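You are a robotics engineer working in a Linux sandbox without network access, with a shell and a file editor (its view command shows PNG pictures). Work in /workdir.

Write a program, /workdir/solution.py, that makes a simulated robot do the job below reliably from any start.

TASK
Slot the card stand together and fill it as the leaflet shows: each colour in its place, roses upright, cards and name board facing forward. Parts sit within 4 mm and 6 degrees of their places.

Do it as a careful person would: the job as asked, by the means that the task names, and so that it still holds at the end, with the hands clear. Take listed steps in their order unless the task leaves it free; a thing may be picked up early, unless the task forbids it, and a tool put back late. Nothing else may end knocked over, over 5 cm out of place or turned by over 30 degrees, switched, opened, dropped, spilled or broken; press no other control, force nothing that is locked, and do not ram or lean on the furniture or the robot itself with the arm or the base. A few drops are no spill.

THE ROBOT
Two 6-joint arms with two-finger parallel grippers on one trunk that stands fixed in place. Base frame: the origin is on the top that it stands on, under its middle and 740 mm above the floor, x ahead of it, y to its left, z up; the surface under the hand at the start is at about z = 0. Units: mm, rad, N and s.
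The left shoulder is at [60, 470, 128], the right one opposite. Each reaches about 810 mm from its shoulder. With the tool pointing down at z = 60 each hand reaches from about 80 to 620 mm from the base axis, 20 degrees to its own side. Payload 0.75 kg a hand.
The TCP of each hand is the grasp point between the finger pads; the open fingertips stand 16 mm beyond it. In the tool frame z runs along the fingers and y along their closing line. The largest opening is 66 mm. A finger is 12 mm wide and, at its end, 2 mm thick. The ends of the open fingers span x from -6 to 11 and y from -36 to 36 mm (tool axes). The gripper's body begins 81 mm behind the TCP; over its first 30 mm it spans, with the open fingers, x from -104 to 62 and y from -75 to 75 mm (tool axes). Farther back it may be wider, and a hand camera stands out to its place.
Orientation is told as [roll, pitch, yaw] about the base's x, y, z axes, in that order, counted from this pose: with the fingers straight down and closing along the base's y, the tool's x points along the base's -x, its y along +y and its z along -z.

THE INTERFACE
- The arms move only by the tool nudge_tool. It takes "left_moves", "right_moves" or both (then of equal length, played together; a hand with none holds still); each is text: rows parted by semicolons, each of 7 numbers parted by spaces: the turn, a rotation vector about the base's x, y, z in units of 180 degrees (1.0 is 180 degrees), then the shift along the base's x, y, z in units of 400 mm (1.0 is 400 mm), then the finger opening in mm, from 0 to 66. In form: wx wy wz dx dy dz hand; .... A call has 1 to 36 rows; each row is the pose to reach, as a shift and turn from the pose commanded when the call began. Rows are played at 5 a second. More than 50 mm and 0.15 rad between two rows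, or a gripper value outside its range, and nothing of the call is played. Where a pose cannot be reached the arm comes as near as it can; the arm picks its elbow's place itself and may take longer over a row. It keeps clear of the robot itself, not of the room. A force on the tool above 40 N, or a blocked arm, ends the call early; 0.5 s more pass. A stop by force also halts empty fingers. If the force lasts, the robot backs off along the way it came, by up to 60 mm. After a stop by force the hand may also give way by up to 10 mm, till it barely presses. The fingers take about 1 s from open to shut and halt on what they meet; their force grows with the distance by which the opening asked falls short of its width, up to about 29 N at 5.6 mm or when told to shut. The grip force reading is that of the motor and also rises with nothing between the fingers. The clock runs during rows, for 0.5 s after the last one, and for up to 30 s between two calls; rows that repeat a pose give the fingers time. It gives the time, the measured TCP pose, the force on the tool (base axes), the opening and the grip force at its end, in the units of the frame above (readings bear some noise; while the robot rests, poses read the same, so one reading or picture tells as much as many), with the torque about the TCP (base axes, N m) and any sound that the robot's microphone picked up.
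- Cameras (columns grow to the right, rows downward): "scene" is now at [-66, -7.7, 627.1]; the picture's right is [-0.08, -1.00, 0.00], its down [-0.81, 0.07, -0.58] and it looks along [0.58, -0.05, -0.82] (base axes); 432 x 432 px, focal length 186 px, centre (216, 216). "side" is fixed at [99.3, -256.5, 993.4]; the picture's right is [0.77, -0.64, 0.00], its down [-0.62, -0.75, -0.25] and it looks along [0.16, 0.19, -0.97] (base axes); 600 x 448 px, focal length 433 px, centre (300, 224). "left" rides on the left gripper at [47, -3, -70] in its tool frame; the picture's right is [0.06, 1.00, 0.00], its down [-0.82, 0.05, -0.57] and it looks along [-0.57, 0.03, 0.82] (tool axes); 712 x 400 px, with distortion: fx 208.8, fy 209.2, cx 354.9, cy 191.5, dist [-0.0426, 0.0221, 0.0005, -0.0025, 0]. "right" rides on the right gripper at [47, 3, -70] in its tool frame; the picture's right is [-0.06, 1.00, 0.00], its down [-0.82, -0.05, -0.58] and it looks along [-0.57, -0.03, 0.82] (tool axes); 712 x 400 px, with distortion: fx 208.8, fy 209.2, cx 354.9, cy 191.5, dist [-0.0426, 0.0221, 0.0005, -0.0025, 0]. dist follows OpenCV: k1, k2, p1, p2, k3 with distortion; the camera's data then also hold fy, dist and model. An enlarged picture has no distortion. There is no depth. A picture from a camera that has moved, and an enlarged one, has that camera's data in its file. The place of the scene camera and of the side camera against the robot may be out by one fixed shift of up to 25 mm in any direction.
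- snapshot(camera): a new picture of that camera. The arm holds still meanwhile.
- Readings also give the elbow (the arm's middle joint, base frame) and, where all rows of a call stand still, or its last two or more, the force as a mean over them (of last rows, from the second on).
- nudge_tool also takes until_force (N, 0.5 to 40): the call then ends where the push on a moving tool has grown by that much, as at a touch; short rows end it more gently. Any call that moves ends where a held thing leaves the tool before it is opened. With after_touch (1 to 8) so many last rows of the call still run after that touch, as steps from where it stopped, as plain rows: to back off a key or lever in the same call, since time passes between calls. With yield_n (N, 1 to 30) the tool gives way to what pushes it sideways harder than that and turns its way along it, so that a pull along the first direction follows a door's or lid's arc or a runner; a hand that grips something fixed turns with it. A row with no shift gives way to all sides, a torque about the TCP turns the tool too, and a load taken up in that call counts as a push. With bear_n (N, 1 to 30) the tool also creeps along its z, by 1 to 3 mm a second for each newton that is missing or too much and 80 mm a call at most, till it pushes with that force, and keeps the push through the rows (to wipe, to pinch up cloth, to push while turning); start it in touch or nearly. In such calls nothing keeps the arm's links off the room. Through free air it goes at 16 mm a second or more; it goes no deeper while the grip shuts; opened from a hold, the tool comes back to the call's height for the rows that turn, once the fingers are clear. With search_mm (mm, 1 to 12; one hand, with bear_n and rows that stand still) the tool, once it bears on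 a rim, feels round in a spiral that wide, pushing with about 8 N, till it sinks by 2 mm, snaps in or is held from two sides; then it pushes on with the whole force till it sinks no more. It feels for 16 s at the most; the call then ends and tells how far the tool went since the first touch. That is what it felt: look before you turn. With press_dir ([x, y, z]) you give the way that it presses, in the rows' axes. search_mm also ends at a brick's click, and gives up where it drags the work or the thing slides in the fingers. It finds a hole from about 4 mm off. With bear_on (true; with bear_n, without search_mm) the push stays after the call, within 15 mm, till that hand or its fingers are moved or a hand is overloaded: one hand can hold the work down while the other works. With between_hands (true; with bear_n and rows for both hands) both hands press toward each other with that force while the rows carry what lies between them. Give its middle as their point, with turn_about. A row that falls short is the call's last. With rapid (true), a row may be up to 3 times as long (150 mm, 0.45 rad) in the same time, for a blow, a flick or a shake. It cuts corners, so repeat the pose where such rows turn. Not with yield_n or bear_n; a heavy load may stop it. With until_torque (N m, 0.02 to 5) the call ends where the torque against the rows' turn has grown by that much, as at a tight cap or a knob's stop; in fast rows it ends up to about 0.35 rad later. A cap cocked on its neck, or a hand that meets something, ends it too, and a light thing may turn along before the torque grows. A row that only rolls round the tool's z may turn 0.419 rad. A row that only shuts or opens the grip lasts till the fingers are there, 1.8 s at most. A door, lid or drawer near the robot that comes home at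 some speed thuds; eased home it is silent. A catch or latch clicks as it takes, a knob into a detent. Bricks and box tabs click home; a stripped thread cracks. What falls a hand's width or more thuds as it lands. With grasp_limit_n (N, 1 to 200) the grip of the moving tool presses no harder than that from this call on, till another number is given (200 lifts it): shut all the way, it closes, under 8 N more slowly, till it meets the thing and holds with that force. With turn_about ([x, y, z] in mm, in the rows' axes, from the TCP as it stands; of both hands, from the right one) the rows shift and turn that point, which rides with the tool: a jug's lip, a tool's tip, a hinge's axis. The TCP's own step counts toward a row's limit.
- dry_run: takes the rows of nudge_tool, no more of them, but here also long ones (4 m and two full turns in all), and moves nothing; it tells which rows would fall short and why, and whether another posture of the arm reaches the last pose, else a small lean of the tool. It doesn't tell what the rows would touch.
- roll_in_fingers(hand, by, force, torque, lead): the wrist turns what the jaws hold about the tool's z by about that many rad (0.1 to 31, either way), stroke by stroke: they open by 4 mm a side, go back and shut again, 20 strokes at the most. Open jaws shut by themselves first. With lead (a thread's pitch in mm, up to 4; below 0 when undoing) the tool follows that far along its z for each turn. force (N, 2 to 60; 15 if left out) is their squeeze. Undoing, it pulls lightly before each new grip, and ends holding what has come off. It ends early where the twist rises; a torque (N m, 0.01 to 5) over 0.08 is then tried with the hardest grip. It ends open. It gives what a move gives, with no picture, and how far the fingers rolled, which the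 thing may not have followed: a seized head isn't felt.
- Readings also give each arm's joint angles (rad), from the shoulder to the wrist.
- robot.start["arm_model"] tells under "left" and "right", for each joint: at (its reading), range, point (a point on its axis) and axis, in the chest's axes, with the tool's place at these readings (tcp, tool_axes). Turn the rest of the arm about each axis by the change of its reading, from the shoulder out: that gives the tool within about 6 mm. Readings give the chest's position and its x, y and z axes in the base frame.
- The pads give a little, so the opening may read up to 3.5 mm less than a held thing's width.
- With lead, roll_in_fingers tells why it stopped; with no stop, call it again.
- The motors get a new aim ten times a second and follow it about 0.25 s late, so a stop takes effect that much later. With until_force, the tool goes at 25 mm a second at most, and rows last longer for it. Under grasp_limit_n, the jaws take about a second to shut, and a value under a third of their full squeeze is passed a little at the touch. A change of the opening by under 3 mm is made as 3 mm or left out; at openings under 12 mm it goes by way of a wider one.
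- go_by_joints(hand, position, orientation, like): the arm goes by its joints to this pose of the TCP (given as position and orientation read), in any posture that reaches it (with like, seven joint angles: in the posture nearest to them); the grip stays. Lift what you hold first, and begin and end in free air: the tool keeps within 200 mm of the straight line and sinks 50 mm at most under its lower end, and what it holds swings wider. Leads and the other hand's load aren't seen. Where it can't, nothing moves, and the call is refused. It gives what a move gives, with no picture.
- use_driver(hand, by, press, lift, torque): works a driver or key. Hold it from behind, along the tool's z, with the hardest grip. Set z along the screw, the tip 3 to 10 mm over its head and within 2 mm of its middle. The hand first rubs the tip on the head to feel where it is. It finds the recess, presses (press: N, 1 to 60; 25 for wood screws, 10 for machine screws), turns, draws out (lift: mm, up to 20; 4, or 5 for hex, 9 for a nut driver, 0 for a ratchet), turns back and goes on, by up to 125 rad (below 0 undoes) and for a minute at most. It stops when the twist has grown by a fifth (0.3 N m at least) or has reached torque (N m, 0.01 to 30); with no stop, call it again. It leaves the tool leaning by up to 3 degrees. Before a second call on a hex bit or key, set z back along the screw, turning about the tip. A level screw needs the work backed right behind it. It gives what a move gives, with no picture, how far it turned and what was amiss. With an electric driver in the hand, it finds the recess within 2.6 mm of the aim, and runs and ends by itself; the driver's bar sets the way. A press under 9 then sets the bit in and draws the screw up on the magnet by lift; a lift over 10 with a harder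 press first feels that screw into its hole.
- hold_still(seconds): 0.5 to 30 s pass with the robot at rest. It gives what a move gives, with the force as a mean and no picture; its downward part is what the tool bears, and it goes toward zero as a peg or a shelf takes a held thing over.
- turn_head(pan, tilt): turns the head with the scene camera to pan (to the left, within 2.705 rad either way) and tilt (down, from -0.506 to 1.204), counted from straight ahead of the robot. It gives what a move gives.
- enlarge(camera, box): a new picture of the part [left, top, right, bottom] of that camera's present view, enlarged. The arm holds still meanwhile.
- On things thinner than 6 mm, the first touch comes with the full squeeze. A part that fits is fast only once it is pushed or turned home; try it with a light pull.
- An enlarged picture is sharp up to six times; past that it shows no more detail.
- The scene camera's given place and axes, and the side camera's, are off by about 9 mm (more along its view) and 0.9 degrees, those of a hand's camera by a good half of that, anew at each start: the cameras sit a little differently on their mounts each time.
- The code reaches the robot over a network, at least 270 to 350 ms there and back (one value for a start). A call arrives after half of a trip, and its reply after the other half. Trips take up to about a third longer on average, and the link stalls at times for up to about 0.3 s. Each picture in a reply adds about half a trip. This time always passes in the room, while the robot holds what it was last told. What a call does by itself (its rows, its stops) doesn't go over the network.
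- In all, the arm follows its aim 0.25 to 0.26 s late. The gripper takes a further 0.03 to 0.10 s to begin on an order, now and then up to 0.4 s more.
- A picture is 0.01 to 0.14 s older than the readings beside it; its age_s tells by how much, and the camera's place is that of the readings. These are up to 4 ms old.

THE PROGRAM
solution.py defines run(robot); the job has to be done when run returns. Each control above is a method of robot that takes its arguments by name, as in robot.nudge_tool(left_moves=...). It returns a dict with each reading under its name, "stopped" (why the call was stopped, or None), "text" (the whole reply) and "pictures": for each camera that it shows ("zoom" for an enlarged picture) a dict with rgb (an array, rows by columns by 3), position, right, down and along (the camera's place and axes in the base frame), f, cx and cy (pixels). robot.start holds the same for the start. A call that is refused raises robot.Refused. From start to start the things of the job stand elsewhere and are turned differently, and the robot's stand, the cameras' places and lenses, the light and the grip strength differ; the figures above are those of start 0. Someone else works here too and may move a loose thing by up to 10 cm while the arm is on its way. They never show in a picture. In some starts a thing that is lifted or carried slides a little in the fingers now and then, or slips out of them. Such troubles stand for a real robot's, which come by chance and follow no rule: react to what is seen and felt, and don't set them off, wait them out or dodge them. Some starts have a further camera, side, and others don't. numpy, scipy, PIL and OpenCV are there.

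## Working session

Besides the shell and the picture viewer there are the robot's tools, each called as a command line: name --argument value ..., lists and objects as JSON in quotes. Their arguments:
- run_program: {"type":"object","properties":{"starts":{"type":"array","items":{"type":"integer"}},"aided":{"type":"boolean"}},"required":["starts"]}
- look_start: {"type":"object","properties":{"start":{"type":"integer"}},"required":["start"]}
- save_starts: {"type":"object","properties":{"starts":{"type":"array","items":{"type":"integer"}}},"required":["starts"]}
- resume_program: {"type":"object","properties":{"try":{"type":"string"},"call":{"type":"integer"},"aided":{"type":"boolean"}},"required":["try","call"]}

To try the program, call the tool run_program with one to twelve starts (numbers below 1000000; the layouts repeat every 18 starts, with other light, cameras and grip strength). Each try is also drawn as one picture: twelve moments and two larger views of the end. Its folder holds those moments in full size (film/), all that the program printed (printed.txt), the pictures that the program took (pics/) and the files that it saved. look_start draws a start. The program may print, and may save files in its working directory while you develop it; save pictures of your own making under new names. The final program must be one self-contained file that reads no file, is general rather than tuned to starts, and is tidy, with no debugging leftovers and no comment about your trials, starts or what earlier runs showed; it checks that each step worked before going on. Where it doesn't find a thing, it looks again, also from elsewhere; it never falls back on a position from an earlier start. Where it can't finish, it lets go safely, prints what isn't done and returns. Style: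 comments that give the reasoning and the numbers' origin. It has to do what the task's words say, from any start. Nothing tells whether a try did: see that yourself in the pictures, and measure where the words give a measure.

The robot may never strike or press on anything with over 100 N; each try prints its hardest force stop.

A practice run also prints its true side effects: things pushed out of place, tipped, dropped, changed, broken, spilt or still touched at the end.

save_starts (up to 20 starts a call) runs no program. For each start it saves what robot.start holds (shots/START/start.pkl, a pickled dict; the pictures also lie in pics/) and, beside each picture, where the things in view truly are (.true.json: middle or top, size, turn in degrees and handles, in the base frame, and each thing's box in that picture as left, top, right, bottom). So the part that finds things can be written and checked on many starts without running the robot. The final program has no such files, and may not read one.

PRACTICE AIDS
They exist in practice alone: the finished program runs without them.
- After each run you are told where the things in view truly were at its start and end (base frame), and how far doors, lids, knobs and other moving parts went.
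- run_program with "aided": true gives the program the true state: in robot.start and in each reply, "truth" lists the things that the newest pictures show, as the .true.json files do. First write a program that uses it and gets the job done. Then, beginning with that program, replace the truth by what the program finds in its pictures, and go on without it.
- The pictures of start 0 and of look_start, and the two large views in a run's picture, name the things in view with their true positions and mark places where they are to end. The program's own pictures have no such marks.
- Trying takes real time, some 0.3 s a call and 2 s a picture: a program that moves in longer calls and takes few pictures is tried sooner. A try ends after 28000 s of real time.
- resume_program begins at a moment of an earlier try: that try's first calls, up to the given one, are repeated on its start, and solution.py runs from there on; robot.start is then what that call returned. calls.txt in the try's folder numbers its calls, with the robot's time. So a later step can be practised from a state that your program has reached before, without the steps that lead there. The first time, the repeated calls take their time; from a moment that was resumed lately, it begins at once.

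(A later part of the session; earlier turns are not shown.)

```bash
cd /workdir; cat dev/p5_plan.py
```

```text
# ----------------------------------------------------------------------------
# Planning: which hand takes a part where, and how the arms get about
# ----------------------------------------------------------------------------

APPROACH = 70.0     # the hand comes and goes along its fingers over this length
HOVER = 4.0         # a part is lined up this much above its first gate
DIP = 22.0          # longer than the shoulder's dead band


@dataclass
class Grasp:
    """A way to hold a part, or a stack of them that differ in the tool's pose."""
    tool: np.ndarray    # in the part's frame
    cost: np.ndarray    # what speaks against it
    width: float        # of the part between the fingers
    opening: float      # of the fingers as they come
    slant: float = 0.0  # the grasp tips a standing part over sideways by this much

    def __getitem__(self, rows):
        return replace(self, tool=self.tool[rows], cost=self.cost[rows])

    def on(self, part):
        return (part.tipped(self.slant) if self.slant else part.world) @ self.tool


@dataclass(eq=False)
class Kind:
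    """How a kind of part is held. To be put in, it is held by its two faces, from above."""
    shape: Shape
    thickness: float
    opening: float          # of the fingers as they come; the part's neighbours leave no more room
    holds: list             # places for the fingertips: (mm along the part, height)
    lower_holds: list       # further places, for a part that has fallen
    pinches: list           # where a part that lies flat can be held by its edges: (axis, width, middle)
    lever: float            # how far (mm) off its centre of gravity a hold counts as poor
    rise: float             # the lift that gets it clear of its slot
    play: np.ndarray        # how loosely it stands in a slot
    tip: float = 7 * DEG    # how far it can lean there
    either_way: bool = False
    along: tuple = (1, 0, 0)
    balance: float = 0.0    # where the centre of gravity is, along the part

    def usable(self, tools, costs, width):
        """Those of these grasps at which the open hand is clear of the part."""
        opening = min(width + self.opening - self.thickness, WIDEST)
        free = clearance(carried(np.array(tools), hand_pieces(opening)), self.shape.solid)
        return Grasp(np.array(tools), np.array(costs), width, opening)[
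            (free.min(1) > 1) & (free[:, -len(PALM.solid):].min(1) > 8)]

    def grasps(self):
        """The usual grasps."""
        tools, costs = [], []
        along, deepest = np.array(self.along, float), min(height for _, height in self.holds)
        for (spot, height), tilt, flip in itertools.product(self.holds, np.arange(-70, 71, 10), (1, -1)):
            upright = np.c_[flip * along, np.cross(-UP, flip * along), -UP]
            tool = pose(spot * along + height * UP, turn(np.cross(UP, along) * tilt * DEG) @ upright)
            tools.append(tool @ pose(-TIP))
            shallow = min(height - deepest, 4) / 8
            costs.append(((spot - self.balance) / self.lever) ** 2 + (tilt / 40) ** 2 + shallow)
        return self.usable(tools, costs, self.thickness)

    def all_round(self, closing, width, middles, depths):
        """Grasps that close along an axis and come from every side, to so far past some points."""
        tools, costs = [], []
        for middle, angle, flip, depth in itertools.product(middles, np.arange(0, 360, 15), (1, -1), depths):
            approach = turn(closing * angle * DEG) @ np.roll(closing, 1)
            axes = np.c_[np.cross(flip * closing, approach), flip * closing, approach]
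            tools.append(pose(middle + depth * approach, axes) @ pose(-TIP))
            costs.append(((middle @ self.along - self.balance) / self.lever) ** 2 + (max(depths) - depth) / 2)
        return self.usable(tools, costs, width)

    def face_grasps(self):
        middles = [spot * np.array(self.along) + height * UP for spot, height in self.holds + self.lower_holds]
        return self.all_round(abs(np.cross(UP, self.along)), self.thickness, middles, [0])

    def edge_grasps(self):
        """The fingertips reach down a 6 mm edge as far as the table lets them."""
        return [self.all_round(np.eye(3)[axis], width, [np.array(middle)], (2.6, 1.3, 0))
                for axis, width, middle in self.pinches]

    def is_usual(self, tool):
        return abs(tool[:3, 1] @ np.cross(UP, self.along)) > 0.95 and tool[2, 2] < -0.25 and (
            apply(tool, TIP)[2] > min(height for _, height in self.holds) - 8)

    @property
    def feet(self):
        """Two points of the lower edge that tell how well the part is lined up."""
        return np.outer((-1, 1), self.along) * min(self.shape.high @ self.along, PANEL_X)


def crosspiece(shape, opening, hold, lever, play, **rest):
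    """The kind of a long part, which is held at one height."""
    _, thickness, height = shape.high - shape.low
    spots = (-70, -45, -20, 0, 20, 45, 70)
    return Kind(shape, thickness, opening, [(spot, hold) for spot in spots], [(spot, 14) for spot in spots[1:-1]],
                [(2, height, (spot, 0, height / 2)) for spot in spots[1:-1]], lever, 60, play, **rest)


LONG_PLAY = spread((1.5, 0.4, 0), (1, 0, 0.3))
RAIL_KIND = crosspiece(RAIL, 22, 26, 35, LONG_PLAY, either_way=True)
BOARD_KIND = crosspiece(BOARD, 22, 24, 35, LONG_PLAY)
LEDGE_KIND = crosspiece(LEDGE, 44, 21, 28, LONG_PLAY / 2, tip=0, either_way=True)
PANEL_KIND = Kind(PANEL, 6, 26, [(20, 62), (-5, 40), (52, 85), (-35, 22)], [(-15, 13), (20, 13), (55, 15), (57, 50)],
                  [(2, 54, (0, -4, 27)), (2, 24, (0, -36, 12)), (1, 27.6, (0, 56.2, 97))],
                  35, 45, spread((0.4, 1, 0), (0, 1.5, 0.3)), along=(0, 1, 0), balance=20)
CARD_KIND = Kind(CARD, 3, 24, list(itertools.product((-34, -17, 0, 17, 34), (77, 81))),
                 [(-34, 45), (34, 45), (-34, 11), (0, 11), (34, 11)], [],
                 60, 45, spread((1, 0.5, 0), (3, 0, 0.3)), tip=4 * DEG)


class Part(Frame):
    def __init__(self, name, parent, local, kind, colour):
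        super().__init__(name, parent, local, kind.shape, colour)
        self.kind = kind
        self.home = parent, local       # where it stood last

    def tipped(self, lean):
        """Its pose if it leant sideways by so much where it stands."""
        placed = self.world
        return flat(*placed[:2, 3], yaw_of(placed), placed[2, 3]) @ pose(rotation=lean * np.array(self.kind.along))


@dataclass(eq=False)
class Seat:
    """A place in the stand."""
    name: str
    parts: list         # any of these may go there
    supports: list      # what it rests on
    local: np.ndarray   # where it is in the frame of the base
    gates: tuple        # heights above it at which the part catches unless it is lined up
    early: float = 1.0  # the fingers let go this much above it
    lean: float = 0.0   # the part comes in leaning forward by this much
    bias: float = 0.0   # it is aimed this much too far back
    entry: tuple = (0, 0, DIP)      # it comes from here to where it is lined up
    part: Part = None   # what has been put there

    def raised(self, target, height, back=0.0):
        """The pose so high above a target, and so far back along the way in."""
        return shifted(target, UP * height + flat(0, 0, yaw_of(target))[:3, :3] @ unit(np.array(self.entry)) * back)

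    @property
    def hover(self):
        return self.gates[0] + HOVER

    def arrival(self, target):
        return self.raised(target, self.hover, np.linalg.norm(self.entry))


@dataclass
class Plan:
    cost: float
    part: Part
    arm: Arm
    grasp: Grasp
    turned: bool                    # whether the part goes into its seat back to front
    regrasp: Grasp = None           # the other hand's grasp, where the first cannot reach the seat
    meeting: np.ndarray = None      # the part's pose as it changes hands
    final: bool = True              # if not, it has to change hands again


class Blocked(Exception):
    """No free way was found."""


HAND_GAP = 14.0     # between the two hands as a part changes hands
SLANT = 6 * DEG     # the blocks' slots let a part tip by 8 degrees; this gains 30 mm of reach
MARGIN = 12.0       # on the way, a hand runs up to about 6 mm off its path
# How much more room each piece of Arm.bulk is given, the less well its size is known.
PADDING = np.array([12, 0, 1, 1, 0, 1, 1, 4, 4, 4, 4])
# The scene camera's pole and head; each arm's foot plate, its turret and the box behind it.
TRUNK = [taper((-50, 50, -50, 50), (-95, -25, -30, 30), 0, 540), box(-150, 40, -100, 100, 540, 720),
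         *(piece + SHOULDER * [1, side, 0] for side in (1, -1) for piece in
           (box(-95, 95, -95, 95, 0, 25), taper((-65, 65, -65, 65), (-50, 50, -50, 50), 25, 165),
            box(-195, 0, -60, 60, -150, 90)))]
MID_AIR = np.array(list(itertools.product((140, 210, 280, 350, 420), (-110, 0, 110), (110, 170, 230, 290))))
CLUTTER = 25.0      # other jobs' small things lie about, up to this height


def release_width(width):
    """Under 12 mm the fingers would open by way of a wider opening anyway."""
    return max(width + 6, 12)


def parked(arm):
    """A posture that leaves the table free, for the other arm and for the scene camera."""
    return joint_angles(arm.shoulder, pose((300, 500 * arm.side, 330), DOWN))


def facing_camera(arm, target, heading, elevation, distance):
    """The tool pose at which the hand's camera sees a point just beyond the fingertips.
    Elevation counts from straight down; the wrist hardly rolls."""
    axes = Rotation.from_euler("yz", [10 * DEG - elevation, heading]).as_matrix() @ DOWN
    sight = axes @ [-np.sin(10 * DEG), 0, np.cos(10 * DEG)]
    return pose(target - distance * sight - axes @ arm.lens[:3, 3], axes)


class Planner:
    def __init__(self, cell, things):
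        self.cell, self.things = cell, things
        self.neighbours = []    # room that is left to other jobs' leaflets
        self.edge = -900.0      # where the table ends behind the robot, once that is known
        self.random = np.random.default_rng(0)

    def mark_neighbours(self):
        """Other leaflets stand in line with this job's, 200 mm or more to the side of its things."""
        corners = np.concatenate([thing.corners for thing in self.things])
        far = corners[corners[:, 0] > 350, 1]
        self.neighbours = [box(440, 900, far.max() + 150, 900, 0, 270), box(440, 900, -900, far.min() - 150, 0, 270)]

    def obstacles(self, without=None, level=0.0):
        """The table, taken to be so high, and then all that stands on it."""
        held = [arm.held for arm in self.cell.arms]
        things = [apply(thing.world, thing.shape.solid) for thing in self.things
                  if thing is not without and thing not in held]
        return np.concatenate([np.array([box(self.edge, 900, -900, 900, -99, level), *TRUNK, *self.neighbours]), *things])

    def surroundings(self, arm):
        """All that an arm has to pass on its way."""
        other = self.cell.other(arm)
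        bulk = other.bulk(other.wanted[None], max(other.width, other.opening), other.load)[0]
        return np.concatenate([self.obstacles(level=CLUTTER), bulk])

    @staticmethod
    def room(arm, postures, width, fixed, load=None, most=25.0):
        free = clearance(arm.bulk(postures, width, load), fixed, most + PADDING.max())
        free[:, :len(PADDING)] -= PADDING
        return free.min(1)

    def strain(self, arm, stops, fixed):
        """What speaks against each of a list of courses, inf where it is impossible.
        A course has one pose from each stop: (tool poses, opening of the fingers)."""
        postures = [arm.posture(tools) for tools, _ in stops]
        spare = np.min([slack(angles) for angles in postures], axis=0)
        room = np.where(spare > 0, 9.0, 0)
        for angles, (_, width) in zip(postures, stops):
            left = room > 1
            room[left] = np.minimum(room[left], self.room(arm, angles[left], width, fixed))
        return np.where(room > 1, ((9 - room) / 6) ** 2 + (np.maximum(0.25 - spare, 0) / 0.2) ** 2, np.inf)

    def taking(self, arm, part, grasps):
        """The strain for each grasp. The fingertips may just touch what a fallen part lies on."""
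        tools = grasps.on(part)
        stops = [(backed(tools, far), grasps.opening) for far in (1.5 * part.fallen, APPROACH / 2, APPROACH)]
        stops.append((shifted(tools, UP * part.kind.rise), grasps.width))
        return self.strain(arm, stops, self.obstacles(part)) + grasps.cost + 4 * (grasps.slant != 0)

    def placing(self, arm, part, grasps, seat, target):
        """The strain for each grasp: one row, and a second where the part may go in back to front."""
        rows = []
        for facing in (np.eye(4), HALF_TURN)[:1 + part.kind.either_way]:
            tools = seat.raised(target, seat.early) @ facing @ grasps.tool
            stops = [(tools, grasps.width), (seat.arrival(target) @ facing @ grasps.tool, grasps.width)]
            stops += [(backed(tools, far), release_width(grasps.width)) for far in (20, APPROACH)]
            rows.append(self.strain(arm, stops, self.obstacles(part)))
        return np.array(rows)

    def choose(self, seat, target, parts):
        """The best way to bring one of the parts to a seat: with one hand if that is possible."""
        kind, holder = parts[0].kind, self.cell.holder
        places = {arm: self.placing(arm, parts[0], kind.grasps, seat, target) for arm in self.cell.arms}
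        if holder:
            grasps = Grasp(inv(holder.held.local)[None], np.zeros(1), holder.width, release_width(holder.width))
            place = self.placing(holder, holder.held, grasps, seat, target)
            options = [(holder, holder.held, grasps, grasps.cost, place + (0 if kind.is_usual(grasps.tool[0]) else np.inf))]
        else:
            options = [(arm, part, grasps, self.taking(arm, part, grasps), places[arm])
                       for arm in self.cell.arms for part in parts
                       for grasps in (replace(kind.grasps, slant=slant) for slant in (0, SLANT, -SLANT))]
        plans = []
        for arm, part, grasps, take, place in options:
            facing, index = np.unravel_index((take + place).argmin(), place.shape)
            plans.append(Plan((take + place).min(), part, arm, grasps[index], facing == 1))
        best = min(plans, key=lambda plan: plan.cost)
        for arm, part, grasps, take, _ in options:
            if best.cost > 6:
                best = self.hand_over(arm, part, replace(grasps, cost=take), kind.grasps,
                                      places[self.cell.other(arm)], best.cost) or best
        if holder and np.isinf(best.cost):
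            # A hold from below or from the side leaves the top edge free for the next hand.
            aside = kind.face_grasps[[not kind.is_usual(tool) for tool in kind.face_grasps.tool]]
            best = self.hand_over(holder, holder.held, grasps, aside, 1 - aside.tool[None, :, 2, 2], np.inf) or best
            best.final = False
        if np.isinf(best.cost):
            raise Blocked("no grasp reaches both the part and its place")
        return best

    def hand_over(self, arm, part, firsts, seconds, place, most):
        """The best plan, if any costs less than so much, with a pair of grasps that leave room for both hands."""
        then = seconds.cost + place.min(0) + 3
        pairs = []
        for first in np.argsort(firsts.cost)[:40]:
            rows = np.flatnonzero(firsts.cost[first] + then < most)
            if len(rows):
                free = clearance(carried(seconds.tool[rows], hand_pieces(seconds.opening)),
                                 apply(firsts.tool[first], hand_pieces(firsts.opening)), HAND_GAP + 1).min(1)
                pairs += [(firsts.cost[first] + then[row], first, row) for row in rows[free > HAND_GAP]]
        for cost, first, second in sorted(pairs)[:25]:
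            meeting = self.meeting(arm, part, firsts[first], seconds[second])
            if meeting is not None:
                return Plan(cost, part, arm, firsts[first], place[:, second].argmin() == 1, seconds[second], meeting)
        return None

    def meeting(self, giver, part, give, take):
        """A pose in mid-air, as low and as upright as may be, at which both hands can hold the part."""
        taker, kind = self.cell.other(giver), part.kind
        turns = np.array([turn(UP * yaw * DEG) @ turn(np.cross(UP, kind.along) * roll * DEG)
                          for yaw in np.arange(0, 360, 30) for roll in (-20, 0, 20)])
        poses = all_poses(kind.shape.middle, np.r_[turns, ANY_TURNS] if giver.held else turns, MID_AIR)
        costs = poses[:, :3, :3][:, 2] @ kind.shape.middle / 150 + poses[:, 2, 3] / 150
        costs += np.minimum(8 * (1 - poses[:, 2, 2]), 1.5)
        fixed = self.obstacles(part, CLUTTER)
        courses = [(arm, arm.posture(backed(poses @ grasp.tool, far)), grasp.opening)
                   for arm, grasp in ((giver, give), (taker, take)) for far in (0, APPROACH)]
        spare = np.min([slack(postures) for _, postures, _ in courses], axis=0)
        costs += np.where(spare > 0.05, (np.maximum(0.35 - spare, 0) / 0.2) ** 2, np.inf)
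        rows = np.argsort(costs)[:min(np.isfinite(costs).sum(), 120)]
        rows = rows[clearance(carried(poses[rows], kind.shape.solid), fixed).min(1) > 25]
        for arm, postures, opening in courses:
            rows = rows[self.room(arm, postures[rows], opening, fixed) > 20]
        for row in rows:
            bulk = giver.bulk(courses[0][1][row][None], give.opening)[0]
            if self.room(taker, courses[2][1][row][None], take.opening, bulk)[0] > HAND_GAP - 5:
                return poses[row]
        return None

    def rescue(self, part):
        """The arm and the grasp, if any, that best pick up a fallen part; a usual grasp saves a change of hands."""
        kind = part.kind
        ways = [(self.taking(arm, part, grasps) + extra, arm, grasps) for arm in self.cell.arms for extra, grasps in
                [(0, kind.grasps), (1.5, kind.face_grasps), *((2, grasps) for grasps in kind.edge_grasps)]]
        costs, arm, grasps = min(ways, key=lambda way: way[0].min())
        return (arm, grasps[costs.argmin()]) if np.isfinite(costs.min()) else None

    def presses(self, arm, part):
        """A few tool poses at which the shut fingers touch the top of a fallen part, over its middle."""
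        above = apply(inv(part.world), part.middle + 200 * UP)
        top = part.middle + (200 - min(200, *part.shape.cast(above, -part.world[2:3, :3])[0])) * UP
        turns = Rotation.from_euler("zyz", list(itertools.product(range(0, 360, 45), (0, 20, 40), range(0, 360, 45))), degrees=True)
        tools = poses_about(TIP, turns.as_matrix() @ DOWN, top)
        costs = self.strain(arm, [(backed(tools, far), 0) for far in (2, APPROACH)], self.obstacles(part))
        costs += 4 * (1 + tools[:, 2, 2]) + 2 * self.random.random(len(costs))
        return tools[np.argsort(costs)[:min(np.isfinite(costs).sum(), 12)]]

    def dragging(self, part):
        """An arm, and the tool poses by which it draws a fallen part to where the fingers get round it.
        A card is too wide to pinch: it goes part way over the table's edge."""
        fixed, step, lying = self.obstacles(part), 20, part.local
        shifts = np.mgrid[-28:29, -28:29, 0:1].reshape(3, -1).T * float(step)
        shifts = shifts[np.argsort(np.linalg.norm(shifts, axis=1))]
        # The grid's last row puts the part's middle just so far inside the edge.
        last = self.edge + (15 if part.shape is CARD else 110) - part.middle[0]
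        shifts = shifts[(shifts[:, 0] > min(last - step, -1)) & (abs(part.middle + shifts)[:, 1] < max(400, abs(part.middle[1]) + 1))]
        shifts[1:, 0] = np.maximum(shifts[1:, 0], last)
        room = clearance(apply(part.world, part.shape.solid) + shifts[:, None, None], fixed[1:], 50.0).min(1)
        # It may go on touching what it touches now.
        shifts, room = shifts[room > min(room[0], 0) - 1.5], room[room > min(room[0], 0) - 1.5]
        ends = np.where(shifts[:, 0] == last, 0, np.inf) if part.shape is CARD else (50 - room) / 15
        apart = np.linalg.norm(shifts[:, None] - shifts, axis=2)
        legs = csr_array((apart < 1.5 * step) * apart * (1 + 2 * (room < 12)) / 150)
        ways = []
        for arm in self.cell.arms:
            for tool in self.presses(arm, part):
                course = poses_about(np.zeros(3), np.tile(tool[:3, :3], (len(shifts), 1, 1)), tool[:3, 3] + shifts)
                cells = np.flatnonzero(np.isfinite(self.strain(arm, [(backed(course, 2), 0)], fixed)))
                totals, before = dijkstra(legs[cells][:, cells], indices=0, return_predecessors=True)
                totals += ends[cells] + 4 * (1 + tool[2, 2])
                ways += [(totals[end], cells[end], end, before, arm, course[cells]) for end in np.flatnonzero(np.isfinite(totals))[1:]]
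        tried = []
        for _, cell, end, before, arm, course in sorted(ways, key=lambda way: way[0]):
            if len(tried) < 60 and (apart[cell, tried] > (1 if part.shape is CARD else 1.5 * step)).all():
                tried.append(cell)
                part.local = shifted(lying, shifts[cell])
                possible, part.local = self.rescue(part), lying
                if possible:
                    return arm, course[path_back(before, end)[::-1]]
        raise Blocked(f"the fingers cannot get at the {part.name}")

    def display(self, arm):
        """A posture that turns the front of the held part to the scene camera."""
        part = arm.held
        poses = all_poses(part.shape.middle, ANY_TURNS, MID_AIR)
        tools = poses @ inv(part.local)
        postures = arm.posture(tools)
        sight = unit(self.cell.scene.world[:3, 3] - poses[:, :3, 3])
        facing = (poses[:, :3, :3] @ np.cross(part.kind.along, UP) * sight).sum(1)
        # The hand is to stay behind the part.
        costs = np.linalg.norm((postures - arm.wanted) * LEVERS, axis=1) / 1500 - facing - (tools[:, :3, 2] * sight).sum(1) / 3
        rows = np.flatnonzero((slack(postures) > 0.2) & (facing > 0.7))
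        rows = rows[np.argsort(costs[rows])[:150]]
        rows = rows[self.room(arm, postures[rows], arm.width, self.surroundings(arm), arm.load) > 20]
        if not len(rows):
            raise Blocked(f"no room to look at the {part.name}")
        return postures[rows[0]]

    def free_spot(self, arm):
        """A tool pose that puts the held part down on the table, squarely and close to this job's things."""
        part = arm.held
        turns = Rotation.create_group("O").as_matrix()
        square = turns[(turns @ part.local[2, :3])[:, 2].argmin()]
        turns = np.array([turn(UP * yaw * DEG) @ square for yaw in range(0, 360, 30)])
        height = abs(square[2]) @ (part.shape.high - part.shape.low) / 2 + 2
        poses = all_poses(part.shape.middle, turns, np.mgrid[80:500:30, -300:301:30, height:height + 1].reshape(3, -1).T)
        tools, fixed = poses @ inv(part.local), self.obstacles()
        poses = poses[slack(arm.posture(tools)) > 0.2]
        room = clearance(carried(poses, part.shape.corners[None]), fixed[1:], 70.0)[:, 0]
        tools = poses[np.argsort(-room)[:200]] @ inv(part.local)
        costs = self.strain(arm, [(backed(tools, far), release_width(arm.width)) for far in (2, APPROACH)], fixed)
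        if np.isinf(costs).all():
            raise Blocked(f"no room to put the {part.name} down")
        return tools[(costs + np.arange(len(costs)) / 100).argmin()]

    def viewpoints(self, arm, centre, distances, room, keep_out=()):
        """The postures, with so much room round them, from which the hand's camera sees a point."""
        tools = np.array([facing_camera(arm, centre, heading * DEG, elevation * DEG, distance) for distance in distances
                          for elevation in (15, 35, 55, 70) for heading in range(0, 360, 20)])
        postures = arm.posture(tools)
        postures = postures[slack(postures) > 0.1]
        fixed = np.concatenate([self.surroundings(arm), np.reshape(keep_out, (-1, 8, 3))])
        return postures[self.room(arm, postures, WIDEST, fixed, most=room + 1.0) > room]

    def route(self, arm, goal):
        """Postures to go straight between (in joint angles) so as to get to a goal."""
        fixed, load = self.surroundings(arm), arm.load
        width = arm.width if arm.held else max(arm.width, arm.opening)
        ends = np.array([arm.wanted, goal])
        end_room = self.room(arm, ends, width, fixed, load)
        if end_room[1] < 1:
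            raise Blocked("the goal is taken")

        def free(postures):
            # Close to the ends there need be no more room than there is at them.
            far = np.linalg.norm((postures[:, None] - ends) * LEVERS, axis=2)
            need = np.clip((end_room - 3 + 0.03 * far).min(1), 0.5, MARGIN)
            return self.room(arm, postures, width, fixed, load) >= need

        def passable(a, b):
            return free(np.linspace(a, b, int(np.linalg.norm((b - a) * LEVERS) / 12) + 6)).all()

        # Stops on the way: above and behind either end, and more and more mixtures of these.
        seeds = [parked(arm)]
        for angles, tool in zip(ends, arm.chain(ends)[-1]):
            inward = unit((arm.shoulder - tool)[:3, 3] * [1, 1, 0])
            tools = [shifted(tool, UP * rise + inward * pull) for rise in (35, 80, 150) for pull in (0, 60, 140)]
            seeds += list(arm.posture(np.array(tools + [backed(tool, 50), backed(tool, 120)])))
            seeds += [angles + lift * np.array([0, -1, bend, 0, 0, 0]) for lift in (0.12, 0.3, 0.6) for bend in (0, 0.7)]
        seeds = np.array(seeds)
        for count in (30, 100, 300):
            mixes = self.random.random((count, 6))
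            stops = np.r_[seeds, mixes * self.random.choice(seeds, count) + (1 - mixes) * self.random.choice(seeds, count)]
            # With the elbow nearly straight, the arm cannot follow fast rows.
            stops = stops[(slack(stops) > 0) & (stops[:, 2] > min(0.6, *ends[:, 2]) - 0.01)]
            path = shortest_path(np.r_[ends, stops[free(stops)]], passable)
            if path is not None:
                return path
        raise Blocked("no free way")


def path_back(before, node):
    return [node] + (path_back(before, before[node]) if before[node] >= 0 else [])


def shortest_path(postures, passable, tries=250):
    """From the first posture to the second by way of others; only the legs that are wanted are checked."""
    lengths = np.linalg.norm((postures[:, None] - postures) * LEVERS, axis=2)
    # Among many postures, short legs are the likelier to be free.
    lengths = 50 + (lengths if len(postures) < 70 else lengths + lengths ** 2 / 300)
    check = functools.cache(lambda a, b: passable(postures[a], postures[b]))
    for _ in range(tries):
        totals, before = dijkstra(lengths, indices=1, return_predecessors=True)
        if np.isinf(totals[0]):
            break
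        path = path_back(before, 0)
        closed = next((leg for leg in zip(path, path[1:]) if not check(*sorted(leg))), None)
        if closed is None:
            return postures[path]
        lengths[closed] = lengths[closed[::-1]] = np.inf
    return None
```

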